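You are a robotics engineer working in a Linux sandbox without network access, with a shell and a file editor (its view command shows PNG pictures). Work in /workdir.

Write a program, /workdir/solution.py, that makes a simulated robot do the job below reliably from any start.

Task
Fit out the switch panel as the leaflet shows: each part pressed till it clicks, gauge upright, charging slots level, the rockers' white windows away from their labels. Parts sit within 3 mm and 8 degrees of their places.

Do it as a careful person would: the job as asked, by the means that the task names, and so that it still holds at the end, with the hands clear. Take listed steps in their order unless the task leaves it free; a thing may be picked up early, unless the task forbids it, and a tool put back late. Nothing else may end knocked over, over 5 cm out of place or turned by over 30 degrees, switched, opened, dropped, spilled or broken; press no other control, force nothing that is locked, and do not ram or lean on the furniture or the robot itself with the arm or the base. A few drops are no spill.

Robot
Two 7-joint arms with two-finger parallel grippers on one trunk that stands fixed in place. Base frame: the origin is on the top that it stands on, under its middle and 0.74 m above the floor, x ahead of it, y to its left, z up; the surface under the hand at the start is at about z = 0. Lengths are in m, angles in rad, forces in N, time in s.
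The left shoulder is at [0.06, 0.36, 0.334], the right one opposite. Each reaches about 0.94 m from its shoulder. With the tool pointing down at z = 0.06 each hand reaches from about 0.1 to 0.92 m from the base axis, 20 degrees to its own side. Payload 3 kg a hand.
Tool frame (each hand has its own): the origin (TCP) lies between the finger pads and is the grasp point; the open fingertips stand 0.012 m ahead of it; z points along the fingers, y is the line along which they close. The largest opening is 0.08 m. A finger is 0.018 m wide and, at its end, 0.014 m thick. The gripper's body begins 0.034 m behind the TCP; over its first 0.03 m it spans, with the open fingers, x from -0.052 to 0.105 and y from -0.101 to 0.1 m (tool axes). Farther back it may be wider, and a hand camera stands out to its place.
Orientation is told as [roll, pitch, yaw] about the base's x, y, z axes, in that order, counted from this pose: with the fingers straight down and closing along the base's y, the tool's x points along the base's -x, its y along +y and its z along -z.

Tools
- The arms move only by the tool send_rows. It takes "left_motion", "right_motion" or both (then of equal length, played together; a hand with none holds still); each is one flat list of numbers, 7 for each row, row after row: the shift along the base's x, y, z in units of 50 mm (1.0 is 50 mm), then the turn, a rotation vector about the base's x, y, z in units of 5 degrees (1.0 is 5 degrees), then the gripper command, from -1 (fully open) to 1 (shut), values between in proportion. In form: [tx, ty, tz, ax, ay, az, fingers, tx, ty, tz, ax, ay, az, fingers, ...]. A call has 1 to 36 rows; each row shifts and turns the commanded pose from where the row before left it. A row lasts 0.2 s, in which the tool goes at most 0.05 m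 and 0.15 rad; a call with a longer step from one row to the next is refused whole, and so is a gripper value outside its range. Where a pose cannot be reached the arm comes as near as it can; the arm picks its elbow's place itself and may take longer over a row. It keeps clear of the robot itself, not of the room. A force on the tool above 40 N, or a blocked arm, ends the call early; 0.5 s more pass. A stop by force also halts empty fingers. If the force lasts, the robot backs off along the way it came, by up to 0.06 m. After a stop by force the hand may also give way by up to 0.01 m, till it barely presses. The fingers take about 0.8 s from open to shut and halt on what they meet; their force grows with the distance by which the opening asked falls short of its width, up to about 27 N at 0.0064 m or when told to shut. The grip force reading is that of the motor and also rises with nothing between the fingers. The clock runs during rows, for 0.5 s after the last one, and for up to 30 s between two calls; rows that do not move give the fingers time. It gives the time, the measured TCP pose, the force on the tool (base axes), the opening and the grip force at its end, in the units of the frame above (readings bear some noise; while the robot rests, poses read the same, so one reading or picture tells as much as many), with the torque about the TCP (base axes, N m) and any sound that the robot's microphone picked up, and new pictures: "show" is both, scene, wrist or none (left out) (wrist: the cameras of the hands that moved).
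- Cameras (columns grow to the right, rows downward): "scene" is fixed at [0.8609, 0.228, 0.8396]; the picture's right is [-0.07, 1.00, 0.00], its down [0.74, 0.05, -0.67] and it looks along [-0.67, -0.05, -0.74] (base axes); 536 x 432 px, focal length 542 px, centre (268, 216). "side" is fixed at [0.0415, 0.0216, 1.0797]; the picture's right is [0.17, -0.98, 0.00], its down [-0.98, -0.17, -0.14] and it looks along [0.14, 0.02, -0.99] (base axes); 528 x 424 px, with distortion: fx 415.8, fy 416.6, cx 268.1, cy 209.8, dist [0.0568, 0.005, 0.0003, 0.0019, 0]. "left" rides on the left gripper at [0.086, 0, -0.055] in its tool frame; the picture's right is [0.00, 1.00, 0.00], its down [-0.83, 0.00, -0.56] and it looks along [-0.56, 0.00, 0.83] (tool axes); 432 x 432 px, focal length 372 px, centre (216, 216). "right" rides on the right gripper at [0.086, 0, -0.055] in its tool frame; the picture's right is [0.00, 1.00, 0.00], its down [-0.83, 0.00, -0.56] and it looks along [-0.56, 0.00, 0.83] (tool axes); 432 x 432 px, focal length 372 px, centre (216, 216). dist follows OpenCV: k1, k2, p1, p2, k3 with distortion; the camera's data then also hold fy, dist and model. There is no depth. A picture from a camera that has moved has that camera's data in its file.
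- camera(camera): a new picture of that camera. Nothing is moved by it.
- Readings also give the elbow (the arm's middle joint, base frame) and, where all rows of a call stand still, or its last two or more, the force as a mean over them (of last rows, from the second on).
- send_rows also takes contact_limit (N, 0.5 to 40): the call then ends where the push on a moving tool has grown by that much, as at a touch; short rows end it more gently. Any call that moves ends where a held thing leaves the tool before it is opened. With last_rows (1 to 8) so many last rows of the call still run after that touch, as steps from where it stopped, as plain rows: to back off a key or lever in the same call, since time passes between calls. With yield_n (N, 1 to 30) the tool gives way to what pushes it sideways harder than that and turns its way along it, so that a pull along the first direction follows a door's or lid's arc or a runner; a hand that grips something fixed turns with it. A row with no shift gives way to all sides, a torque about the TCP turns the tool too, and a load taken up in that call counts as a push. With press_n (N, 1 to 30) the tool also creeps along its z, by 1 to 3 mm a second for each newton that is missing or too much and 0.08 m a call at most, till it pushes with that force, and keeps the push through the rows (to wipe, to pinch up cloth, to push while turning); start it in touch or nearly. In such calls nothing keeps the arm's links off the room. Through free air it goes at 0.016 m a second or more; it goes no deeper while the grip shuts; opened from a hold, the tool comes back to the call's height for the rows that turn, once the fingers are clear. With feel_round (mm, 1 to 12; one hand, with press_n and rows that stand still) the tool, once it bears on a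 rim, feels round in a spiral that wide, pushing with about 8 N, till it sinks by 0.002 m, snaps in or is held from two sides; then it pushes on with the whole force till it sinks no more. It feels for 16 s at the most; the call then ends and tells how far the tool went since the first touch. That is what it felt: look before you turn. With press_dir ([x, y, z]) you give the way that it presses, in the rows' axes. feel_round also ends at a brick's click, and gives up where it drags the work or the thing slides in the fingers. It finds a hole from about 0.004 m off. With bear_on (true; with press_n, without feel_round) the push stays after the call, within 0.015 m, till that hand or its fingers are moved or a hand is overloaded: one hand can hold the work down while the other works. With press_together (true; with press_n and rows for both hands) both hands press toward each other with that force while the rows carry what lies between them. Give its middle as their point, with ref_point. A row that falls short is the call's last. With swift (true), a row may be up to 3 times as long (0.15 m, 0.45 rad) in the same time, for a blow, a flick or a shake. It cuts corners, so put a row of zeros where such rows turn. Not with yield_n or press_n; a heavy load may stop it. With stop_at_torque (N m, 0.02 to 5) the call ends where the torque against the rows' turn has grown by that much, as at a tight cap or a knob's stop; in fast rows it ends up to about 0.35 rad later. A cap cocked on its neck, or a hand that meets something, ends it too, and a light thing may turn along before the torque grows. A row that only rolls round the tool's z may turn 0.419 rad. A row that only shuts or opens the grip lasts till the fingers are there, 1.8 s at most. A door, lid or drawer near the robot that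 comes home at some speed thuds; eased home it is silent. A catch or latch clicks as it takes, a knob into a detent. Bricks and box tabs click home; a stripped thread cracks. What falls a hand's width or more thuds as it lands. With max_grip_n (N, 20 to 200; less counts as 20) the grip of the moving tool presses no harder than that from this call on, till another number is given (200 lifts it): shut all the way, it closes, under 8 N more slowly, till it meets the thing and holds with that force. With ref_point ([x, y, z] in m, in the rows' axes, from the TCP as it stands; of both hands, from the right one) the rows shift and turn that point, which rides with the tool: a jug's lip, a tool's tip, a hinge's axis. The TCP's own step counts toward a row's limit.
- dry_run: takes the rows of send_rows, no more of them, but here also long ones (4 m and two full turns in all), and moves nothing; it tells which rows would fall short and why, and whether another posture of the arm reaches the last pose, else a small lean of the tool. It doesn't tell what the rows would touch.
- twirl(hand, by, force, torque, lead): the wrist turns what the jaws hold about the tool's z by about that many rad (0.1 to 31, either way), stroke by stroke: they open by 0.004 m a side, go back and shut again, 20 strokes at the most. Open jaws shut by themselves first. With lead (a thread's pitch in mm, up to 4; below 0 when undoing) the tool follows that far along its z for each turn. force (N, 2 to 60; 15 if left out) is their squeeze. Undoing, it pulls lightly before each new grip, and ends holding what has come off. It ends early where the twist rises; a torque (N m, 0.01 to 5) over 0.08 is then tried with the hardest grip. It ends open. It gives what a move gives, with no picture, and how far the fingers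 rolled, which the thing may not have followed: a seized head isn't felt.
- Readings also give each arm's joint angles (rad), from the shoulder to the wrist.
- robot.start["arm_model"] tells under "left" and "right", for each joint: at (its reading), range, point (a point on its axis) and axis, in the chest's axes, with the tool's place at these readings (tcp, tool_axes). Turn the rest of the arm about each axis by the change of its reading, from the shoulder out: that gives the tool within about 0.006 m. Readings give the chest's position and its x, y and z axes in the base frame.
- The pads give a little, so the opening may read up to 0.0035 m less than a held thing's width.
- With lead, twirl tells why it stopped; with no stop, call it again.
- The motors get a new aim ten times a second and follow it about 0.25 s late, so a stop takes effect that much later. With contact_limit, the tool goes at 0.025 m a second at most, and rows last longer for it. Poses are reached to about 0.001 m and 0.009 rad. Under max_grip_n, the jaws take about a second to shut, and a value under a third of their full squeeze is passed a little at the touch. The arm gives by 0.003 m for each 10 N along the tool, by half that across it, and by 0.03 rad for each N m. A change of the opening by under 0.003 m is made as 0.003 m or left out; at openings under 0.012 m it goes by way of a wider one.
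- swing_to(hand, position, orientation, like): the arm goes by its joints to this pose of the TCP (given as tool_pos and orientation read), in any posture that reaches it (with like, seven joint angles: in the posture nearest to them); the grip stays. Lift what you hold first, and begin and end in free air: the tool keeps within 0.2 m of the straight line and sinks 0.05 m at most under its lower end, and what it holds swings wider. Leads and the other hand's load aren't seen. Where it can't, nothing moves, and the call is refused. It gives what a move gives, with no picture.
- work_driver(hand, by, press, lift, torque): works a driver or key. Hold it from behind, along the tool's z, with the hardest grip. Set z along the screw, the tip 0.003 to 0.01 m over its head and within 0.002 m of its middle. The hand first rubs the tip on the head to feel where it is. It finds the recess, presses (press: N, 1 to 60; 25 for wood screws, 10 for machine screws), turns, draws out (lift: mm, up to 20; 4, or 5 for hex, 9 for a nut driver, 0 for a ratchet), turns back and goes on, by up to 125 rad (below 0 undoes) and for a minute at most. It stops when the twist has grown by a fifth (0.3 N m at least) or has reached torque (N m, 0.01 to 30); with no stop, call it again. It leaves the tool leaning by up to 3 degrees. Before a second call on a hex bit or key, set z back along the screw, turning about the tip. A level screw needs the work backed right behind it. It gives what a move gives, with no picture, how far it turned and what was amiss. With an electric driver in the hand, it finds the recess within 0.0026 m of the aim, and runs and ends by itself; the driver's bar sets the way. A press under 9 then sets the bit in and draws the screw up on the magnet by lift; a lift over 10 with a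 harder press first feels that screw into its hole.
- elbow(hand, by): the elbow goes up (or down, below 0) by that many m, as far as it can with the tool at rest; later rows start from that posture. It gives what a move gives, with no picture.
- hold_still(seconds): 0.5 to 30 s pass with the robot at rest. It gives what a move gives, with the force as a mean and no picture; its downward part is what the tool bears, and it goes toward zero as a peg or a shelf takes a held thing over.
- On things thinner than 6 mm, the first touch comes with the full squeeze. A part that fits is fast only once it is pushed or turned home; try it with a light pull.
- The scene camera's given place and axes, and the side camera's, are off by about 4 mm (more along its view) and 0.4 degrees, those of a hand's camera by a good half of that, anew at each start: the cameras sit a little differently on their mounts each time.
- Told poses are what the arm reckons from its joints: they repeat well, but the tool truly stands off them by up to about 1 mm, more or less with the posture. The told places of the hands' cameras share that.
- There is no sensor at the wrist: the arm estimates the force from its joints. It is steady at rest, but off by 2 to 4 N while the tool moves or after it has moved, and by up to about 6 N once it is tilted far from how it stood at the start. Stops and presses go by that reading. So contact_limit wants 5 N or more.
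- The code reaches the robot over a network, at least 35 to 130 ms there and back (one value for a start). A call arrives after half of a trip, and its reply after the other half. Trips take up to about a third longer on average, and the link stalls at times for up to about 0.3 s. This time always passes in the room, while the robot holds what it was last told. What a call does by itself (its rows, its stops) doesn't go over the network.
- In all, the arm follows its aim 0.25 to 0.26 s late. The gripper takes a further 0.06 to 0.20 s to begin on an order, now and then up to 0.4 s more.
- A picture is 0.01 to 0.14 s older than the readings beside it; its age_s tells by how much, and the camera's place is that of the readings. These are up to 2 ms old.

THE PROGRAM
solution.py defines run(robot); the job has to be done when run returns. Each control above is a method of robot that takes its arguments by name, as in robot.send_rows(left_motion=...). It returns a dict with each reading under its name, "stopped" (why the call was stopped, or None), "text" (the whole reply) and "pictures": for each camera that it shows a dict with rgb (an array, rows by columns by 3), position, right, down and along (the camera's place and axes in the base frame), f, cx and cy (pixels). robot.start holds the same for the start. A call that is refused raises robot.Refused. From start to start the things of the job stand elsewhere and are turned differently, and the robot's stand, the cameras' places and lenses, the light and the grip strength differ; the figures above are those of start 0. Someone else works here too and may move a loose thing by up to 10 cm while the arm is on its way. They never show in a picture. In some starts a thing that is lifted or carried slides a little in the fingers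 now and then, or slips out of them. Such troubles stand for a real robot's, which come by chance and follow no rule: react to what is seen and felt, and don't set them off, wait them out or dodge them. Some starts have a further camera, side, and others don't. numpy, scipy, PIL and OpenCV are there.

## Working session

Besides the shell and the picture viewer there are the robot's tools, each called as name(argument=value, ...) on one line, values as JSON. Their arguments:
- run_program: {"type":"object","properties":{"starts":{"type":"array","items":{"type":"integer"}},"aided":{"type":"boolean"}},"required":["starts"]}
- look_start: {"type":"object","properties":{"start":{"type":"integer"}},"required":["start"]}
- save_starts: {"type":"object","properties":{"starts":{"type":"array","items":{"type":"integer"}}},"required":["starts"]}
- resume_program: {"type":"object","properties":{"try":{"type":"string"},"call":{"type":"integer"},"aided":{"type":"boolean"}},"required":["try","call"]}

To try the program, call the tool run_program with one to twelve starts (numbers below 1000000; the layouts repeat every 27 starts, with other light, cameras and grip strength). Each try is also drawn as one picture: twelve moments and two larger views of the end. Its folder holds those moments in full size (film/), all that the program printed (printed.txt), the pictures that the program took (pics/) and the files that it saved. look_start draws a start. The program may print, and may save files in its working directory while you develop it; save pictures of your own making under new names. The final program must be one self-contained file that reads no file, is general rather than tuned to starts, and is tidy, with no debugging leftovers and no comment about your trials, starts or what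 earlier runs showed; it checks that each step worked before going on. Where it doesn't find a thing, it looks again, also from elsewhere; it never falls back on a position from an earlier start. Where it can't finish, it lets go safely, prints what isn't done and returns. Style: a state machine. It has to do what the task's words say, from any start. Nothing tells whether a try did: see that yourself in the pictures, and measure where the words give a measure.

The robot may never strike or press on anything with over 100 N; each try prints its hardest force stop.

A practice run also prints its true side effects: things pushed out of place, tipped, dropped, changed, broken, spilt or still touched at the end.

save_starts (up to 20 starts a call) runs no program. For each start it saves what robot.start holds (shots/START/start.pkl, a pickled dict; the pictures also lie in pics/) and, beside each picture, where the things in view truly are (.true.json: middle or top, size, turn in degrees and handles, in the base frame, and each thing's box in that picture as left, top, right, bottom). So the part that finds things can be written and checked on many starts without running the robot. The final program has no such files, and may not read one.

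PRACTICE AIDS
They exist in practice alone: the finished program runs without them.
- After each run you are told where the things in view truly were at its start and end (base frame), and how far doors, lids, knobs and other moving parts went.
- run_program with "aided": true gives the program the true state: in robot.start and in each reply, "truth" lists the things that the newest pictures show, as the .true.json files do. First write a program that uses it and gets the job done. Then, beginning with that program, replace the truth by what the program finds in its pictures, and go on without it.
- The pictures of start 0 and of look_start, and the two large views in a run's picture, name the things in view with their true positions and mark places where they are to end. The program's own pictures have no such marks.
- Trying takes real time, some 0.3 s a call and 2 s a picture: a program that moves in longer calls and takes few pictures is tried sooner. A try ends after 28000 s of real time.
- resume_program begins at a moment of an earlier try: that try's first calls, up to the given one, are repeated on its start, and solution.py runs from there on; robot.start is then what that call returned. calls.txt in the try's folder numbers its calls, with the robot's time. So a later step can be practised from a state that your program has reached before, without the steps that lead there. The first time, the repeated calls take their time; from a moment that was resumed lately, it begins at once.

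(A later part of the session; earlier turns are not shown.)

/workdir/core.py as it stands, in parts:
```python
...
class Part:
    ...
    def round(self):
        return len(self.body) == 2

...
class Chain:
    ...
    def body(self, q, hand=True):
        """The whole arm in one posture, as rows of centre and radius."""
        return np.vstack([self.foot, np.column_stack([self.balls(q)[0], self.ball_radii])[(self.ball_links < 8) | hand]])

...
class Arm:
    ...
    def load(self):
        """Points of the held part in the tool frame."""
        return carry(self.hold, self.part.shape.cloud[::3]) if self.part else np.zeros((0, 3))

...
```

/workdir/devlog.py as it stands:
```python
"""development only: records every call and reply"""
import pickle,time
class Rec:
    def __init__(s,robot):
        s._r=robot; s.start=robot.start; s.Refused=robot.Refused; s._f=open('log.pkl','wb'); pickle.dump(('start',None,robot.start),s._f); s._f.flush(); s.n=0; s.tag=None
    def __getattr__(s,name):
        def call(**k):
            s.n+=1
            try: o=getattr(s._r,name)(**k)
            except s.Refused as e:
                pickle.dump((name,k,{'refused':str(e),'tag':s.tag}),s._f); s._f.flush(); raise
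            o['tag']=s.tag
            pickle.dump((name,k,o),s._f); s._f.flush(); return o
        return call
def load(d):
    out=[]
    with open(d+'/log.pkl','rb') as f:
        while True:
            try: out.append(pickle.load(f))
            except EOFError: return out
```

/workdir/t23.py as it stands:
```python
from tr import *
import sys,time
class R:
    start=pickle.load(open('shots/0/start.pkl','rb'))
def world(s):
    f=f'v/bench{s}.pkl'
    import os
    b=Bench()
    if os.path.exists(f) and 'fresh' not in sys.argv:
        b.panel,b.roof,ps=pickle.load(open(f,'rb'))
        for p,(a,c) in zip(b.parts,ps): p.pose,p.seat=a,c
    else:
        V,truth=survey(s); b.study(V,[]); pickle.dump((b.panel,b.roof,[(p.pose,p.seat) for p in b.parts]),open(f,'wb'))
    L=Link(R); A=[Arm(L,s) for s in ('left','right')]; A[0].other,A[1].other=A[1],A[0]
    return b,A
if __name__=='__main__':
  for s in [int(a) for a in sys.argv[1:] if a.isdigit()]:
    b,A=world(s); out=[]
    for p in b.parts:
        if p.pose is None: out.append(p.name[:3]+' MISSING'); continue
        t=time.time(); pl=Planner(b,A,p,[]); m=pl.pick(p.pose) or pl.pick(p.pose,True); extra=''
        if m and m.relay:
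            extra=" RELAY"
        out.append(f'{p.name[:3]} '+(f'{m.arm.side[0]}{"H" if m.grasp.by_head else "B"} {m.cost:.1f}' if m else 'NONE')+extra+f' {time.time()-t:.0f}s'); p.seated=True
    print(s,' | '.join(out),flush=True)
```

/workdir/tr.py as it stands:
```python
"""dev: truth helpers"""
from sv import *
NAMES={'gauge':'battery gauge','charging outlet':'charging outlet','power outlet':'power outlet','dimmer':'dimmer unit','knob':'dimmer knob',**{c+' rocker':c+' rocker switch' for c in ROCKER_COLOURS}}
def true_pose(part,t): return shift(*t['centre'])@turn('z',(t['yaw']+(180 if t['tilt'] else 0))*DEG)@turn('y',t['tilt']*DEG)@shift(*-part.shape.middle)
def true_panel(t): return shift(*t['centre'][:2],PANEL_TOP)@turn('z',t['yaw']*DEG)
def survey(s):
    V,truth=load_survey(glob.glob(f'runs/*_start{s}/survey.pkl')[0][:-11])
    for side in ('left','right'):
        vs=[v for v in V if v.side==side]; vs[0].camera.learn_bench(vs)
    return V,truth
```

run_program(starts=[28,42], aided=true)

```text
start 28: the program ran to its end; ended at 108 s after 61 calls; force stops 0; side effects: none; picture: runs/015_start28/film.png
truly, at the start (base frame, m): switch panel middle [0.264, -0.104, 0.026], turned -20.0 degrees; battery gauge middle [0.296, -0.349, 0.02], turned 100.0 degrees; charging outlet middle [0.199, -0.274, 0.021], turned -29.0 degrees; power outlet middle [0.437, -0.41, 0.015], turned -57.0 degrees; dimmer unit middle [0.33, -0.258, 0.016], turned 111.0 degrees; dimmer knob middle [0.399, -0.305, 0.01], turned 2.0 degrees; yellow rocker switch middle [0.308, 0.221, 0.012], turned 137.0 degrees; blue rocker switch middle [0.196, 0.145, 0.012], turned -2.0 degrees; green rocker switch middle [0.47, 0.188, 0.012], turned 33.0 degrees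; red rocker switch middle [0.354, 0.066, 0.012], turned 152.0 degrees; heat gun plug middle [0.792, -0.02, 0.245], turned 90.0 degrees; leaflet middle [0.57, -0.082, 0.133], turned -84.0 degrees; heat gun cord middle [0.815, 0.204, 0.165]; rack back board middle [0.39, -0.545, 0.049], turned -90.0 degrees; back board holder middle [0.39, -0.545, 0.012], turned -90.0 degrees; rack upright middle [0.267, -0.428, 0.058], turned -90.0 degrees
truly, at the end (base frame, m): switch panel middle [0.264, -0.104, 0.026], turned -20.0 degrees; battery gauge middle [0.296, -0.349, 0.02], turned 100.0 degrees; charging outlet middle [0.199, -0.274, 0.021], turned -29.0 degrees; power outlet middle [0.437, -0.41, 0.015], turned -57.0 degrees; dimmer unit middle [0.33, -0.258, 0.016], turned 111.0 degrees; dimmer knob middle [0.399, -0.305, 0.01], turned 2.0 degrees; yellow rocker switch middle [0.308, 0.221, 0.012], turned 137.0 degrees; blue rocker switch middle [0.196, 0.145, 0.012], turned -2.0 degrees; green rocker switch middle [0.47, 0.188, 0.012], turned 33.0 degrees; red rocker switch middle [0.354, 0.066, 0.012], turned 152.0 degrees; heat gun plug middle [0.792, -0.02, 0.245], turned 90.0 degrees; leaflet middle [0.57, -0.082, 0.133], turned -84.0 degrees
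truly, parts that move: crimper pump lever turns from 0 (shut) to 40 (open) degrees: -0 at the start, -0 to -0 on the way, -0 at the end; crimper release valve turns from 0 (shut) to 90 (open) degrees: 0 at the start, 0 to 0 on the way, 0 at the end
Setback: swing_to was refused: it found no way there; nothing moved.
Setback: swing_to was refused: it found no way there; nothing moved.
Setback: swing_to was refused: it found no way there; nothing moved.
Setback: swing_to was refused: it found no way there; nothing moved.

start 42: the program ran to its end; ended at 295 s after 190 calls; force stops 1, the hardest at 62 N; side effects: none; picture: runs/015_start42/film.png
truly, at the start (base frame, m): switch panel middle [0.204, -0.018, 0.026], turned 177.0 degrees; battery gauge middle [0.147, -0.232, 0.02], turned -4.0 degrees; charging outlet middle [0.324, -0.16, 0.021], turned -15.0 degrees; power outlet middle [0.41, -0.22, 0.015], turned 64.0 degrees; dimmer unit middle [0.239, -0.308, 0.016], turned -78.0 degrees; dimmer knob middle [0.433, -0.097, 0.01], turned -170.0 degrees; yellow rocker switch middle [0.267, 0.163, 0.012], turned 157.0 degrees; blue rocker switch middle [0.11, 0.198, 0.012], turned -75.0 degrees; green rocker switch middle [0.117, 0.121, 0.012], turned 68.0 degrees; red rocker switch middle [0.313, 0.277, 0.012], turned 97.0 degrees; leaflet middle [0.591, -0.003, 0.133], turned -89.0 degrees; rack back board middle [0.39, -0.495, 0.049], turned -90.0 degrees; back board holder middle [0.39, -0.495, 0.012], turned -90.0 degrees; rack upright middle [0.267, -0.378, 0.058], turned -90.0 degrees; rack upright middle [0.267, -0.43, 0.058], turned -90.0 degrees; rack upright middle [0.267, -0.482, 0.058], turned -90.0 degrees
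truly, at the end (base frame, m): switch panel middle [0.205, -0.018, 0.026], turned 177.0 degrees; battery gauge middle [0.289, -0.059, 0.043], turned 177.0 degrees; charging outlet middle [0.218, -0.055, 0.042], turned 177.0 degrees; power outlet middle [0.163, -0.052, 0.042], turned -153.0 degrees; dimmer unit middle [0.239, -0.308, 0.016], turned -78.0 degrees; dimmer knob middle [0.433, -0.097, 0.01], turned -170.0 degrees; yellow rocker switch middle [0.267, 0.163, 0.012], turned 157.0 degrees; blue rocker switch middle [0.11, 0.198, 0.012], turned -75.0 degrees; green rocker switch middle [0.117, 0.121, 0.012], turned 68.0 degrees; red rocker switch middle [0.313, 0.277, 0.012], turned 97.0 degrees; rack upright middle [0.267, -0.378, 0.058], turned -90.0 degrees; rack upright middle [0.267, -0.43, 0.058], turned -90.0 degrees; upright holder middle [0.26, -0.43, 0.012], turned -90.0 degrees; rack upright middle [0.267, -0.482, 0.058], turned -90.0 degrees; rack back board middle [0.39, -0.495, 0.049], turned -90.0 degrees; back board holder middle [0.39, -0.495, 0.012], turned -90.0 degrees
truly, parts that move: heat gun switch turns from -24 (shut) to 24 (open) degrees: -24 at the start, -24 to -24 on the way, -24 at the end; multimeter dial turns from 0 (shut) to 120 (open) degrees: -0 at the start, -0 to -0 on the way, -0 at the end
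gauge: clicked, 1.4 mm and 0.8 degrees from its place
charging outlet: clicked, 1.4 mm and 1.4 degrees from its place
Setback: no clear route for the right arm.
power outlet: clicked, 0.9 mm and 1.7 degrees from its place
Setback: left hand would fall short: row 5 (row 5: the arm would meet the robot's body; short by 0.003 m and 0.0 rad; no clear posture reaches the last pose from here; it does with the tool turned by [0.035, 0.262, -0.052] rad about the base axes).
Setback: left hand would fall short: row 5 (row 5: the arm would meet the robot's body; short by 0.003 m and 0.0 rad; no clear posture reaches the last pose from here; it does with the tool turned by [0.035, 0.262, -0.052] rad about the base axes).
Setback: left hand would fall short: row 5 (row 5: the arm would meet the robot's body; short by 0.003 m and 0.0 rad; no clear posture reaches the last pose from here; it does with the tool turned by [0.035, 0.262, -0.052] rad about the base axes).
Setback: left hand would fall short: row 5 (row 5: the arm would meet the robot's body; short by 0.003 m and 0.0 rad; no clear posture reaches the last pose from here; it does with the tool turned by [0.035, 0.262, -0.052] rad about the base axes).
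```

```bash
cd /workdir && cut -c1-170 runs/015_start42/trace.txt; cut -c1-170 runs/015_start28/trace.txt; grep -n -i "force\|stop" runs/015_start42/calls.txt | head
```

```text
0 t=0/0 raise_hands [gauge]
2 t=2/1 survey [gauge]
51 t=76/84 choose [gauge]
51 t=76/85 approach [gauge] left head 3.9
57 t=105/102 inspect [gauge]
      fit gauge m 0.87 moved [-1.3 -1.7 -1.2] [-0.  -0.2  1.5] truth-err [-1.5 -0.6 -1.7] tilt 0/0 yaw -3/-4.0
58 t=105/103 pick [gauge] left head 4.0
63 t=114/110 decide [gauge]
63 t=114/110 carry_to_seat [gauge] left head 0.4
67 t=121/119 sight [gauge]
      fit gauge m 0.71 moved [ 0.1 -0.4 -0.3] [-0.1  0.4  0.2] truth-err [ 2.1 -0.2 -0.8] tilt 1/0 yaw 177/177.0
      fit panel m 0.79 moved [-0.2  0.7 -1.2] [-0.  -0.2 -0.2] truth-err [ 0.8  0.3 -1.3] tilt 0/0 yaw 177/177.0
70 t=125/125 align [gauge]
      fit gauge m 0.70 moved [ 0.1  0.  -0.1] [-0.  0.  0.] truth-err [ 2.4 -0.1 -1.8] tilt 0/0 yaw 177/177.0
      fit panel m 0.73 moved [-0.7 -0.2 -1.2] [-0.2  0.1  0.1] truth-err [ 1.6  0.3 -1.7] tilt 0/0 yaw 177/177.0
      fit gauge m 0.72 moved [ 0. -0. -0.] [-0. -0. -0.] truth-err [ 1.9 -0.4 -0.9] tilt 0/0 yaw 177/177.0
      fit panel m 0.74 moved [-0.   0.  -1.2] [-0.2  0.1 -0. ] truth-err [ 1.6  0.4 -1.8] tilt 0/0 yaw 177/177.0
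73 t=128/132 lower [gauge]
75 t=132/135 align [gauge]
      fit gauge m 0.71 moved [-0.1  0.  -0. ] [-0.1 -0.2  0. ] truth-err [ 1.8 -0.6 -1.5] tilt 1/1 yaw 177/177.0
      fit panel m 0.74 moved [ 0.2  0.7 -1.2] [-0.2  0.1 -0.1] truth-err [ 1.5 -0.1 -1.7] tilt 0/0 yaw 177/177.0
      fit gauge m 0.72 moved [ 0. -0. -0.] [-0.  0. -0.] truth-err [ 2.1 -0.3 -1.1] tilt 0/0 yaw 177/177.0
      fit panel m 0.74 moved [-0.2 -0.2 -1.3] [-0.2  0.1 -0. ] truth-err [ 1.7  0.1 -1.8] tilt 0/0 yaw 177/177.0
      fit gauge m 0.70 moved [ 0. -0. -0.] [-0. -0. -0.] truth-err [ 1.8 -0.1 -1.2] tilt 1/1 yaw 177/177.0
      fit panel m 0.74 moved [-0.1 -0.1 -1.2] [-0.2  0.1  0. ] truth-err [ 1.7  0.1 -1.7] tilt 0/0 yaw 177/177.0
      fit gauge m 0.73 moved [-0.  0.  0.] [ 0.  0. -0.] truth-err [ 1.8 -0.5 -1.4] tilt 0/0 yaw 177/177.0
      fit panel m 0.74 moved [-0.2  0.6 -1. ] [-0.2  0.1 -0. ] truth-err [ 2.  -0.5 -1.6] tilt 0/0 yaw 177/177.0
83 t=142/154 lower [gauge]
84 t=144/156 press [gauge]
91 t=150/164 check [gauge]
      fit panel m 0.82 moved [ 0.8  0.4 -0.8] [-0.2 -0.6  0. ] truth-err [ 0.9 -0.7 -0.2] tilt 1/0 yaw 177/177.0
      fit gauge m 0.73 moved [-0.6 -1.  -0.6] [ 0.6  0.6 -0.1] truth-err [ 1.7  0.5 -2. ] tilt 0/0 yaw 177/177.0
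93 t=153/168 choose [gauge]
93 t=153/168 approach [charging outlet] left head 0.7
97 t=158/172 inspect [charging outlet]
      fit chargi m 0.72 moved [ 0.2 -0.9 -0.6] [ 0.  -0.2  1.7] truth-err [ 0.9  0.2 -0.9] tilt 0/0 yaw -13/-15.0
98 t=158/173 pick [charging outlet] left head 0.7
103 t=166/179 decide [charging outlet]
103 t=166/179 carry_to_seat [charging outlet] left head 0.0
106 t=172/185 sight [charging outlet]
      fit chargi m 0.99 moved [-0.2 -0.3  1.1] [-0.1  0.2 -0.2] truth-err [-0.8 -0.3 -1.9] tilt 0/0 yaw 177/176.0
      fit panel m 0.99 moved [ 0.8 -0.  -1.2] [ 0.   0.  -0.1] truth-err [ 0.4 -0.8 -1.7] tilt 0/0 yaw 177/177.0
109 t=175/189 align [charging outlet]
      fit chargi m 0.97 moved [ 0. -0. -0.] [0.  0.1 0. ] truth-err [-0.4 -1.  -2.1] tilt 0/0 yaw 177/177.0
      fit panel m 0.96 moved [ 0.2  0.2 -1.5] [-0.1  0.  -0.1] truth-err [ 0.3 -0.9 -1.9] tilt 0/0 yaw 177/177.0
      fit chargi m 0.95 moved [-0.  0.  0.] [ 0.  0. -0.] truth-err [-0.4 -1.1 -1.4] tilt 0/0 yaw 177/177.0
      fit panel m 0.95 moved [-0.  -0.  -1.4] [-0.1  0.  -0. ] truth-err [ 0.3 -0.9 -1.8] tilt 0/0 yaw 177/177.0
112 t=177/192 lower [charging outlet]
113 t=179/196 press [charging outlet]
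120 t=185/203 check [charging outlet]
      fit panel m 0.97 moved [-0.5  0.1 -1.1] [-0.1 -0.   0.1] truth-err [-0.3 -1.1 -1.6] tilt 0/0 yaw 177/177.0
      fit chargi m 0.79 moved [ 0.8  0.3 -1.1] [0.4 0.1 0.1] truth-err [-1.1 -1.2 -2.6] tilt 0/0 yaw 177/177.0
122 t=188/206 choose [charging outlet]
122 t=188/210 approach [power outlet] right body 14.8
   !! no clear route for the right arm
126 t=201/219 recover [power outlet]
126 t=201/219 choose [power outlet]
126 t=201/224 approach [power outlet] left body 15.0
132 t=217/234 inspect [power outlet]
      fit power  m 0.68 moved [ 0.7 -0.6 -0.4] [ 0.  -0.  -1.7] truth-err [ 0.6  1.  -0.2] tilt 82/82 yaw -117/64.0
133 t=217/237 pick [power outlet] left body 14.0
138 t=227/244 decide [power outlet]
138 t=227/245 hold_out [power outlet] right head 4.3
147 t=242/260 hand_over [power outlet]
      fit power  m 0.82 moved [ 0.  -0.4 -2.4] [-0.1  0.   0.3] truth-err [0.2 2.1 0.9] tilt 35/35 yaw -90/90.0
      fit power  m 0.79 moved [-0.6 -0.1  0.3] [-0.1 -0.3  0.2] truth-err [-0.1  2.2  1.1] tilt 35/35 yaw -90/90.0
156 t=252/274 decide [power outlet]
156 t=252/274 carry_to_seat [power outlet] right head 0.3
161 t=262/285 sight [power outlet]
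      fit power  m 0.76 moved [ 0.8  0.9 -0.3] [-0.2  0.1  0.1] truth-err [-0.9 -1.2 -0.2] tilt 0/0 yaw 27/-153.0
      fit panel m 0.98 moved [0.1 0.5 0.1] [-0.4 -0.   0. ] truth-err [-0.4 -1.4 -0.2] tilt 0/0 yaw 177/177.0
164 t=265/289 align [power outlet]
      fit power  m 0.74 moved [ 0.1  0.  -0.1] [ 0.1  0.1 -0. ] truth-err [-0.2 -1.4 -0. ] tilt 1/0 yaw 27/-153.0
      fit panel m 0.95 moved [-0.3  0.1  0.2] [-0.3 -0.1  0. ] truth-err [-0.2 -1.5 -0.2] tilt 0/0 yaw 177/177.0
165 t=265/290 lower [power outlet]
166 t=267/293 press [power outlet]
172 t=272/300 check [power outlet]
      fit panel m 0.99 moved [ 0.2 -0.5 -0.3] [-0.3 -0.1 -0.2] truth-err [-0.3 -1.1 -0.7] tilt 0/0 yaw 177/177.0
      fit power  m 0.58 moved [ 0.6  0.3 -0.6] [ 1.2 -1.3  0. ] truth-err [-1.1 -1.2 -1.4] tilt 2/0 yaw 27/-153.0
174 t=275/302 choose [power outlet]
174 t=275/303 approach [dimmer] left rough 10.5
   !! left hand would fall short: row 5 (row 5: the arm would meet the robot's body; short by 0.003 m and 0.0 rad; no clear posture reaches the last pose from here; it do
181 t=287/311 recover [dimmer]
181 t=287/311 choose [dimmer]
181 t=287/312 approach [dimmer] left rough 14.5
   !! left hand would fall short: row 5 (row 5: the arm would meet the robot's body; short by 0.003 m and 0.0 rad; no clear posture reaches the last pose from here; it do
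184 t=290/313 recover [dimmer]
184 t=290/313 choose [dimmer]
184 t=290/314 approach [dimmer] left rough 18.5
   !! left hand would fall short: row 5 (row 5: the arm would meet the robot's body; short by 0.003 m and 0.0 rad; no clear posture reaches the last pose from here; it do
187 t=292/316 recover [dimmer]
187 t=292/316 choose [dimmer]
187 t=292/316 approach [dimmer] left rough 22.5
   !! left hand would fall short: row 5 (row 5: the arm would meet the robot's body; short by 0.003 m and 0.0 rad; no clear posture reaches the last pose from here; it do
190 t=294/318 recover [dimmer]
190 t=294/318 choose [dimmer]
0 t=0/0 raise_hands [gauge]
2 t=2/1 survey [gauge]
51 t=77/85 choose [gauge]
51 t=77/85 approach [gauge] left head 5.5
   !! swing_to was refused: it found no way there; nothing moved
55 t=103/100 recover [gauge]
55 t=103/100 choose [gauge]
55 t=103/100 approach [gauge] left head 8.2
   !! swing_to was refused: it found no way there; nothing moved
57 t=105/101 recover [gauge]
57 t=105/101 choose [gauge]
57 t=105/102 approach [gauge] left head 8.5
   !! swing_to was refused: it found no way there; nothing moved
59 t=107/103 recover [gauge]
59 t=107/103 choose [gauge]
59 t=107/103 approach [gauge] left head 9.5
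   !! swing_to was refused: it found no way there; nothing moved
61 t=108/104 recover [gauge]
61 t=108/104 choose [gauge]
```

View /workdir/runs/015_start42/film.png

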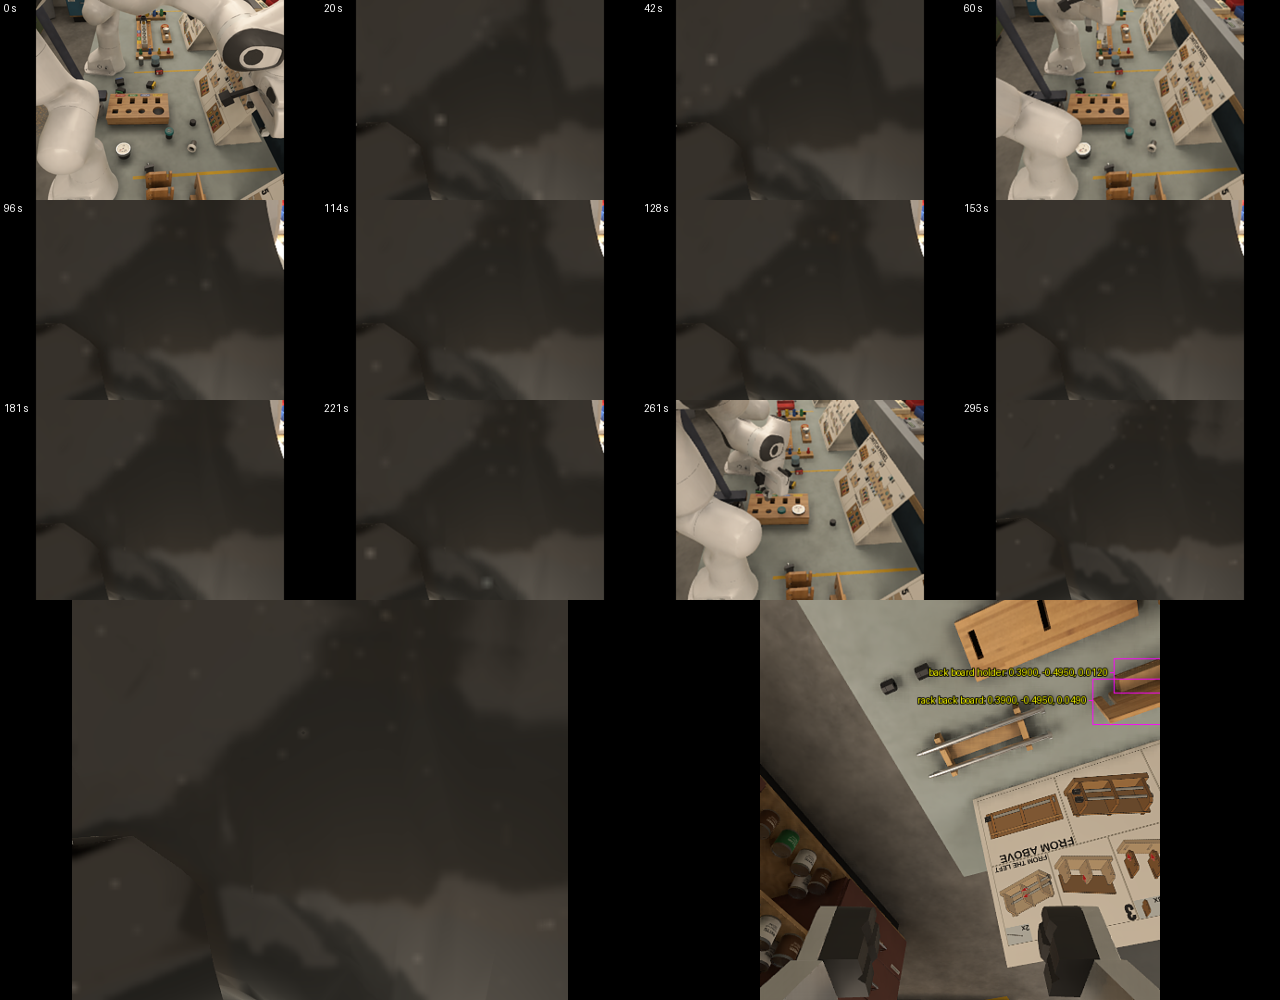

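```bash
cd /workdir && export OPENBLAS_NUM_THREADS=1 && cat > calls.py <<'E'
import sys,devlog,numpy as np
L=devlog.load('runs/'+sys.argv[1]); a,b=(int(sys.argv[2]),int(sys.argv[3])) if len(sys.argv)>3 else (0,0)
for i,(name,k,o) in enumerate(L):
    if (a<=i<=b and i) or (not b and (o.get('stopped') or 'refused' in o)):
        h=k.get('hand') or k.get('camera') or ('left' if 'left_motion' in k else 'right')
        if 'refused' in o: print(i,name,h,np.round(k.get('position',[0]),3),o['refused']); continue
        m=np.array(k.get(h+'_motion',[0]*7)).reshape(-1,7)
        if h+'_tool_pos' not in o: print(i,name,h,o['text'][:200] if name=='dry_run' else ''); continue
        print(i,name[:5],h[0],(m[:,:3].sum(0)*50).round(1),k.get('contact_limit',''),f"t{o['clock']:.1f}",np.round(np.array(o[h+'_tool_pos'])*1e3,1),'F',o[h+'_contact_force'],'w',o[h+'_width'],o.get('heard') or '',o.get('stopped') or '')
E
python3 calls.py 015_start42; python3 calls.py 015_start42 73 92;python3 calls.py 015_start42 112 120; python3 calls.py 015_start42 165 172; python3 calls.py 015_start28; python3 - <<'E'
import pickle,numpy as np
for s in range(27):
    d=pickle.load(open(f'shots/{s}/start.pkl','rb')); print(s,[np.round(d['pictures'][c]['position'],2).tolist() for c in ('scene','side') if c in d['pictures']],end='; ')
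E
```

```text
74 send_ l [  0.    0.  -30.5] 8 t130.8 [289.1 -57.9  90.1] F [-1.0, 0.1, -3.9] w 0.0544  stopped in row 2 (left hand): the force on the tool changed by as much as was asked; the commanded pose now lies on the row's line, as far along as the tool got
88 send_ l [ 0.   0.  -2.2]  t146.9 [288.8 -58.5  65.4] F [-1.2, 1.6, 1.0] w 0.0544 snap stopped in row 1 (left hand): the force on the tool passed its limit at 62 N (the readings are from after the stop); the commanded pose is now the measured one
73 camera left 
74 send_ l [  0.    0.  -30.5] 8 t130.8 [289.1 -57.9  90.1] F [-1.0, 0.1, -3.9] w 0.0544  stopped in row 2 (left hand): the force on the tool changed by as much as was asked; the commanded pose now lies on the row's line, as far along as the tool got
75 send_ l [ 0.1 -0.1  9. ]  t131.6 [288.7 -58.1  99.5] F [0.9, -0.8, -3.5] w 0.0544  
76 camera left 
77 send_ l [-0.5 -0.1 -1.1]  t134.2 [288.9 -57.7  98.2] F [1.0, -0.7, -2.4] w 0.0544  
78 camera left 
79 send_ l [-0.6 -0.5  0.3]  t136.7 [287.3 -58.7  98.8] F [0.9, -0.5, -1.6] w 0.0544  
80 camera left 
81 send_ l [ 1.   0.5 -0.4]  t139.3 [288.6 -57.6  98.5] F [0.3, -0.9, -1.1] w 0.0544  
82 camera left 
83 send_ l [-0.2 -0.8 -0.1]  t141.8 [288.6 -59.4  98.3] F [0.0, -1.0, -1.7] w 0.0544  
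84 send_ l [  0.    0.  -30.5] 8 t143.5 [288.7 -58.5  68. ] F [0.2, 0.6, 0.3] w 0.0544  
85 send_ l [ 0.   0.  -2.2]  t144.3 [288.8 -58.7  66.8] F [-0.5, 1.5, 4.4] w 0.0544  
86 send_ l [ 0.   0.  -2.2]  t145.0 [289.  -58.8  66.6] F [-0.9, 3.7, 9.2] w 0.0544  
87 send_ l [ 0.   0.  -2.2]  t145.8 [289.  -58.8  66.5] F [-1.6, 6.0, 16.1] w 0.0544  
88 send_ l [ 0.   0.  -2.2]  t146.9 [288.8 -58.5  65.4] F [-1.2, 1.6, 1.0] w 0.0544 snap stopped in row 1 (left hand): the force on the tool passed its limit at 62 N (the readings are from after the stop); the commanded pose is now the measured one
89 send_ l [0. 0. 0.]  t147.6 [288.8 -58.5  65.4] F [-1.0, 1.6, 0.2] w 0.0544  
90 send_ l [0. 0. 0.]  t148.8 [288.8 -58.5  65.4] F [-0.6, 0.7, -0.1] w 0.0703  
91 send_ l [ 0.  0. 50.]  t149.7 [288.7 -59.1 115.7] F [0.0, -0.9, -2.5] w 0.0703  
92 camera left 
112 camera left 
113 send_ l [  0.    0.  -32.5] 8 t179.3 [217.3 -55.3  66.6] F [0.1, -1.2, 0.3] w 0.0343  
114 send_ l [ 0.   0.  -2.2]  t180.1 [217.6 -55.2  65.4] F [-1.8, -0.9, 1.1] w 0.0343  
115 send_ l [ 0.   0.  -2.2]  t180.8 [217.6 -55.4  65.2] F [-1.0, 1.6, 8.1] w 0.0343  
116 send_ l [ 0.   0.  -2.2]  t181.6 [217.5 -55.4  65.1] F [-1.9, 3.7, 13.9] w 0.0343  
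117 send_ l [ 0.   0.  -2.2]  t182.3 [217.3 -55.4  64.2] F [-2.5, 5.2, 17.0] w 0.0343 snap 
118 send_ l [0.  0.  6.1]  t183.1 [217.2 -55.4  64.2] F [0.6, -1.7, 0.5] w 0.0343  
119 send_ l [0. 0. 0.]  t184.4 [217.3 -55.3  64.2] F [0.8, -1.8, -0.6] w 0.0504  
120 send_ l [ 0.  0. 50.]  t185.4 [217.3 -55.3 114.3] F [0.8, -2.2, 0.1] w 0.0504  
165 camera right 
166 send_ r [  0.    0.  -32.8] 8 t267.4 [160.7 -53.6  68.9] F [0.8, -0.4, -4.3] w 0.0313  
167 send_ r [ 0.   0.  -2.2]  t268.2 [160.8 -53.4  67.6] F [1.7, -0.6, -2.0] w 0.0313  
168 send_ r [ 0.   0.  -2.2]  t268.9 [160.9 -53.2  67.4] F [-1.7, -4.4, 8.3] w 0.0313  
169 send_ r [ 0.   0.  -2.2]  t269.7 [160.8 -53.6  65.9] F [-1.6, -5.0, 10.3] w 0.0313 snap 
170 send_ r [0.  0.  3.5]  t270.4 [160.9 -53.5  65.9] F [1.1, -0.8, -2.8] w 0.0313  
171 send_ r [0. 0. 0.]  t271.6 [160.9 -53.6  65.9] F [1.2, -1.3, -3.5] w 0.0474  
172 send_ r [ 0.  0. 50.]  t272.5 [161.4 -54.2 115.9] F [1.1, -1.5, -2.5] w 0.0474  
55 swing_to left [ 0.296 -0.35   0.176] it found no way there; nothing moved
57 swing_to left [ 0.296 -0.35   0.176] it found no way there; nothing moved
59 swing_to left [ 0.296 -0.35   0.177] it found no way there; nothing moved
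61 swing_to left [ 0.296 -0.35   0.176] it found no way there; nothing moved
0 [[0.86, 0.23, 0.84], [0.04, 0.02, 1.08]]; 1 [[0.1, -0.73, 0.77], [0.1, 0.02, 1.05]]; 2 [[-0.17, 0.33, 0.74], [-0.16, -0.15, 1.31]]; 3 [[1.13, -1.0, 0.81], [0.06, -0.13, 1.06]]; 4 [[-0.12, -0.28, 0.8], [-0.12, 0.02, 1.33]]; 5 [[0.41, -0.82, 0.7], [-0.03, 0.0, 1.02]]; 6 [[0.32, -0.79, 0.62], [-0.06, 0.16, 1.01]]; 7 [[0.09, 0.65, 0.7], [-0.02, -0.12, 0.97]]; 8 [[0.56, -0.36, 0.8], [-0.96, 2.36, 1.16]]; 9 [[0.84, -0.43, 0.67], [-0.0, 0.07, 1.04]]; 10 [[-0.2, 0.33, 0.88], [-0.1, 0.01, 1.41]]; 11 [[0.0, 0.87, 0.33], [0.16, 0.06, 1.04]]; 12 [[0.33, 0.62, 0.8], [0.02, 0.04, 1.07]]; 13 [[0.23, 0.61, 0.76], [0.03, 0.09, 0.98]]; 14 [[0.19, -0.64, 0.78], [-0.07, -0.03, 1.02]]; 15 [[0.95, -0.11, 0.69], [-0.01, -0.18, 0.99]]; 16 [[0.32, 0.77, 0.71], [-0.11, -0.09, 1.06]]; 17 [[1.1, 0.79, 0.84], [-0.02, 0.02, 1.1]]; 18 [[0.64, 0.67, 0.64], [-0.06, 0.0, 1.02]]; 19 [[-0.1, -0.0, 0.89], [0.22, -0.19, 1.04]]; 20 [[0.44, -0.74, 0.59], [0.05, 0.71, 0.52]]; 21 [[0.26, 0.77, 0.73], [-0.08, 0.08, 1.04]]; 22 [[0.26, -0.92, 0.7], [0.05, -0.08, 1.13]]; 23 [[0.45, -0.53, 0.75], [0.03, 0.11, 0.99]]; 24 [[0.32, 0.61, 0.78], [0.05, -0.09, 1.02]]; 25 [[0.1, -0.6, 0.72], [0.06, 0.1, 1.03]]; 26 [[0.04, -1.08, 0.79], [0.24, -0.44, 1.14]]; 
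```

```bash
cd /workdir && export OPENBLAS_NUM_THREADS=1 && cat > t33.py <<'E'
from t23 import *
import devlog
b,A=world(27); arms={'left':A[0],'right':A[1]}
def parts(a,q,qo):
    balls=a.chain.balls(q)[0]; links=a.chain.ball_links; r=a.chain.ball_radii
    other=a.other.chain.body(qo); own=np.column_stack([balls,r])[links<=2]; out=[]
    ol=np.r_[[0]*len(a.chain.foot),links]
    for name,F,lk,lo in [('own',own,links[links<=2],5),('ownfoot',a.chain.foot,[0]*9,5),('other',other,ol,3),('post',POST,[0]*99,3)]:
        sel=np.flatnonzero(links>=lo); D=np.linalg.norm(balls[sel,None]-F[None,:,:3],axis=2)-r[sel,None]-F[:,3]
        i,j=np.unravel_index(D.argmin(),D.shape); out.append((round(D.min()*1e3),name,int(links[sel[i]]),int(lk[j])))
    return min(out)
if __name__=='__main__':
  ok=[]
  for d in sorted(sum([glob.glob('runs/'+p+'*/log.pkl') for p in sys.argv[1:]],[])):
    st={}
    for i,(name,k,o) in enumerate(devlog.load(d[:-8])):
        if name=='swing_to' and k.get('like'):
            a=arms[k['hand']]; qo=np.array(st[a.other.side+'_joint angles']); g=parts(a,np.array(k['like']),qo)
            if 'refused' in o: print(d[5:16],i,k['hand'],np.round(k['position'],2),g,'from',parts(a,np.array(st[a.side+'_joint angles']),qo),o['refused'][:60])
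            else: ok.append((*g,parts(a,np.array(o[a.side+'_joint angles']),qo)[0]))
        st.update(o)
  print(sorted(ok)[:25])
E
python3 t33.py 006 007 008 015
```

```text
007_start6/ 198 right [0.22 0.24 0.2 ] (23, 'other', 8, 1) from (97, 'own', 5, 2) it found no way there; nothing moved
015_start28 55 left [ 0.3  -0.35  0.18] (41, 'other', 8, 2) from (149, 'own', 5, 2) it found no way there; nothing moved
015_start28 57 left [ 0.3  -0.35  0.18] (30, 'other', 8, 2) from (149, 'own', 5, 2) it found no way there; nothing moved
015_start28 59 left [ 0.3  -0.35  0.18] (31, 'other', 8, 2) from (149, 'own', 5, 2) it found no way there; nothing moved
015_start28 61 left [ 0.3  -0.35  0.18] (41, 'other', 8, 2) from (149, 'own', 5, 2) it found no way there; nothing moved
[(4, 'post', 3, 0, 10), (9, 'own', 5, 1, 12), (20, 'post', 4, 0, 31), (26, 'own', 5, 1, 30), (34, 'other', 6, 2, 34), (37, 'other', 8, 1, 37), (46, 'post', 4, 0, 54), (55, 'post', 3, 0, 45), (59, 'other', 5, 1, 61), (62, 'other', 5, 1, 62), (64, 'post', 3, 0, 75), (65, 'own', 5, 2, 64), (66, 'own', 5, 2, 66), (66, 'own', 5, 2, 66), (67, 'own', 5, 2, 67), (67, 'own', 5, 2, 67), (68, 'post', 5, 0, 69), (70, 'post', 3, 0, 82), (71, 'post', 5, 0, 78), (74, 'other', 6, 2, 74), (76, 'post', 4, 0, 77), (78, 'own', 5, 2, 80), (79, 'own', 5, 2, 79), (79, 'own', 5, 2, 79), (81, 'own', 5, 2, 81)]
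```

```bash
cd /workdir && wc -l src/*.py && cat build.sh && cat src/a_head.py src/b_shapes.py
```

```text
  101 src/a_head.py
  154 src/b2_parts.py
  107 src/b_shapes.py
  116 src/c_arm.py
  211 src/d_view.py
  166 src/e_motion.py
  160 src/f_room.py
  184 src/g_find.py
   98 src/h_bench.py
  232 src/j_plan.py
  350 src/k_job.py
 1879 total
cd /workdir; cat src/a_head.py src/b_shapes.py src/b2_parts.py $(ls src/[c-y]_*.py | sort) > core.py; python3 -c "import core"
"""Fit out the switch panel with two arms.

A state machine (class Job, at the end) surveys the bench with the hand cameras and then takes the
parts in the leaflet's order. A standing part is picked by its head. A lying one is picked by its
body and handed to the other hand, which takes its head. The part and its hole are measured in one
picture, and the part is lowered, pressed till it clicks and checked.

Poses are 4 x 4 matrices in the base frame. Lengths are in m, angles in rad, forces in N.
"""
import contextlib
import dataclasses
import functools
import itertools
from dataclasses import dataclass, field

import cv2
import numpy as np
from scipy import ndimage
from scipy.optimize import linear_sum_assignment
from scipy.spatial import cKDTree
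from scipy.spatial.transform import Rotation

MM = 0.001
DEG = np.pi / 180


class Setback(Exception):
    """A step did not work; the state machine decides how to go on."""


class Missing(Setback):
    """A thing is not where it was thought to be; the bench has to be surveyed again."""


# ======================================================================================= poses

def shift(x=0.0, y=0.0, z=0.0):
    T = np.eye(4)
    T[:3, 3] = x, y, z
    return T


def turn(axis, angle):
    """Turn about the axis 'x', 'y' or 'z'; an array of angles gives an array of poses."""
    i, j = {"x": (1, 2), "y": (2, 0), "z": (0, 1)}[axis]
    T = np.broadcast_to(np.eye(4), np.shape(angle) + (4, 4)).copy()
    T[..., i, i] = T[..., j, j] = np.cos(angle)
    T[..., j, i] = np.sin(angle)
    T[..., i, j] = -np.sin(angle)
    return T


def pose(position, axes):
    T = shift(*position)
    T[:3, :3] = axes
    return T


def nudge(step):
    """The pose of a small step: three shifts, then a rotation vector."""
    return pose(step[:3], Rotation.from_rotvec(step[3:6]).as_matrix())


def step_of(T):
    return np.concatenate([T[:3, 3], Rotation.from_matrix(T[:3, :3]).as_rotvec()])


def inverse(T):
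    return np.linalg.inv(T)


def carry(T, points):
    return points @ np.swapaxes(T[..., :3, :3], -1, -2) + (T[..., None, :3, 3] if T.ndim > 2 else T[:3, 3])


def gap(A, B):
    """Distance and angle between two poses."""
    step = step_of(inverse(A) @ B)
    return np.linalg.norm(step[:3]), np.linalg.norm(step[3:])


def between(A, B, share):
    spin = Rotation.from_matrix(B[:3, :3] @ A[:3, :3].T).as_rotvec()
    return pose(A[:3, 3] + share * (B[:3, 3] - A[:3, 3]), Rotation.from_rotvec(share * spin).as_matrix() @ A[:3, :3])


def unit(v):
    return v / (np.linalg.norm(v, axis=-1, keepdims=True) + 1e-12)


def wrap(angle):
    return (angle + np.pi) % (2 * np.pi) - np.pi


def heading(T):
    return np.arctan2(T[1, 0], T[0, 0])


DOWN = turn("y", np.pi)  # the tool's axes at roll = pitch = yaw = 0


# ====================================================================================== shapes

class Solid:
    """A convex piece through rings (z, half x, half y) or (z, radius), given in mm."""

    def __init__(self, paint, rings, at=(0, 0)):
        self.paint, self.round = paint, len(rings[0]) == 2
        if self.round:
            angles = np.linspace(0, 2 * np.pi, 40, endpoint=False)
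            outline = np.column_stack([np.cos(angles), np.sin(angles)]) * 1.002
        else:
            outline = np.array([[1, -1], [1, 1], [-1, 1], [-1, -1]])
        self.rings = MM * np.array([np.column_stack([outline * ring[1:] + at, np.full(len(outline), ring[0])]) for ring in rings])
        self.flat = len(rings) == 1
        following = np.roll(self.rings, -1, 1)
        self.walls = unit(np.cross(following[:-1] - self.rings[:-1], self.rings[1:] - self.rings[:-1]))
        self.normals = np.vstack([self.walls.reshape(-1, 3), [0, 0, -1], [0, 0, 1]])
        self.offsets = (self.normals * np.vstack([self.rings[:-1].reshape(-1, 3), self.rings[0, 0], self.rings[-1, 0]])).sum(1)

    def edges(self, spacing):
        """Rows of point, direction and the normals of the two faces that meet there."""
        count = self.rings.shape[1]
        up = np.tile([0.0, 0, 1], (1, count, 1))
        faces = np.concatenate([up, up] if self.flat else [-up, self.walls, up])
        lines = [(ring[i], ring[(i + 1) % count], faces[k, i], faces[k + 1, i]) for k, ring in enumerate(self.rings) for i in range(count)]
        lines += [(self.rings[k, i], self.rings[k + 1, i], wall[i - 1], wall[i]) for k, wall in enumerate(self.walls) for i in range(count)]
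        return np.array([[*(a + share * (b - a)), *unit(b - a), *one, *other]
                         for a, b, one, other in lines for share in spread(np.linalg.norm(b - a), spacing)])

    def skin(self, spacing):
        """Rows of point and normal, evenly spread over the surface."""
        rows = []
        for lower, upper, wall in zip(self.rings, self.rings[1:], self.walls):
            corners = np.linalg.norm(np.roll(lower, -1, 0) - lower, axis=1).cumsum()
            for rise in spread(np.linalg.norm(upper[0] - lower[0]), spacing):
                ring = lower + rise * (upper - lower)
                place = np.interp(spread(corners[-1], spacing) * corners[-1], np.r_[0, corners], np.arange(len(ring) + 1))
                index, share = place.astype(int), place[:, None] % 1
                rows.append(np.hstack([ring[index] * (1 - share) + np.roll(ring, -1, 0)[index] * share, wall[index]]))
        for ring, sign in [(self.rings[-1], 1)] + ([] if self.flat else [(self.rings[0], -1)]):
            low, size = ring.min(0), np.ptp(ring, axis=0)
            shares = np.array(list(itertools.product(spread(size[0], spacing), spread(size[1], spacing), [0])))
            points = (low + shares * size)[(np.hypot(*(shares[:, :2] - 0.5).T) < 0.5) | (not self.round)]
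            rows.append(np.hstack([points, np.tile([0, 0, sign], (len(points), 1))]))
        return np.vstack(rows)

    def hides(self, points, eye):
        """Which of the points lie behind this piece, seen from the eye."""
        if self.flat:
            low, high = self.rings[0].min(0), self.rings[0].max(0)
            inside = np.linalg.norm((points - (low + high) / 2)[:, :2] / (high - low)[:2], ord=2 if self.round else np.inf, axis=1) < 0.5
            return inside & (points[:, 2] < low[2] - 0.01 * MM) & (points[:, 2] > low[2] - 0.2 * MM)
        rate = (eye - points) @ self.normals.T
        with np.errstate(divide="ignore", invalid="ignore"):
            reach = (self.offsets - 0.1 * MM - points @ self.normals.T) / rate
        return np.maximum(np.where(rate < 0, reach, 0).max(1), 0) < np.minimum(np.where(rate >= 0, reach, 1).min(1), 1)


def spread(length, spacing):
    count = max(1, round(length / spacing))
    return (np.arange(count) + 0.5) / count


class Shape:
    """Convex pieces and flat markings, sampled for matching against pictures and for clearance."""

    def __init__(self, *solids, spacing=1.5 * MM):
        self.solids = solids
        edges, skins = [solid.edges(spacing) for solid in solids], [solid.skin(2 * spacing) for solid in solids]
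        self.edges, self.skin = np.vstack(edges), np.vstack(skins)
        self.skin_paints = np.repeat([PAINTS.index(solid.paint) if solid.paint else -1 for solid in solids], [len(skin) for skin in skins])
        self.patch = (2 * spacing) ** 2
        bend = (self.edges[:, 6:9] * self.edges[:, 9:12]).sum(1)
        self.sharp = (bend < 0.2) | np.repeat([solid.flat for solid in solids], [len(edge) for edge in edges])
        self.corners = np.vstack([solid.rings.reshape(-1, 3) for solid in solids])
        self.cloud = np.vstack([self.corners] + [skin[:, :3] for skin, solid in zip(skins, solids) if not solid.flat])
        self.middle = (self.corners.min(0) + self.corners.max(0)) / 2
        self.radius = np.linalg.norm(self.corners - self.middle, axis=1).max()
        self.aspects = {}

    def hides(self, points, eye):
        return np.any([solid.hides(points, eye) for solid in self.solids], 0)

    def outline(self, eye):
        """Points and directions of the edges that show from the eye."""
        towards = eye - self.edges[:, :3]
        one, other = (self.edges[:, 6:9] * towards).sum(1) > 0, (self.edges[:, 9:12] * towards).sum(1) > 0
        edges = self.edges[(one != other) | (one & self.sharp)]
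        edges = edges[~self.hides(edges[:, :3], eye)]
        return edges[:, :3], edges[:, 3:6]

    def face(self, eye):
        """Surface points that show from the eye, their paints and their areas as seen."""
        slant = (self.skin[:, 3:] * unit(eye - self.skin[:, :3])).sum(1)
        shown = np.flatnonzero(slant > 0.1)
        shown = shown[~self.hides(self.skin[shown, :3], eye)]
        return self.skin[shown, :3], self.skin_paints[shown], slant[shown] * self.patch

    def aspect(self, eye):
        """Roughly the face and the outline for a distant eye, remembered by direction."""
        direction = tuple(np.round(5 * unit(eye - self.middle)))
        if direction not in self.aspects:
            eye = self.middle + 0.4 * unit(np.array(direction))
            self.aspects[direction] = [[values[::2] for values in part] for part in (self.face(eye), self.outline(eye))]
        return self.aspects[direction]
```

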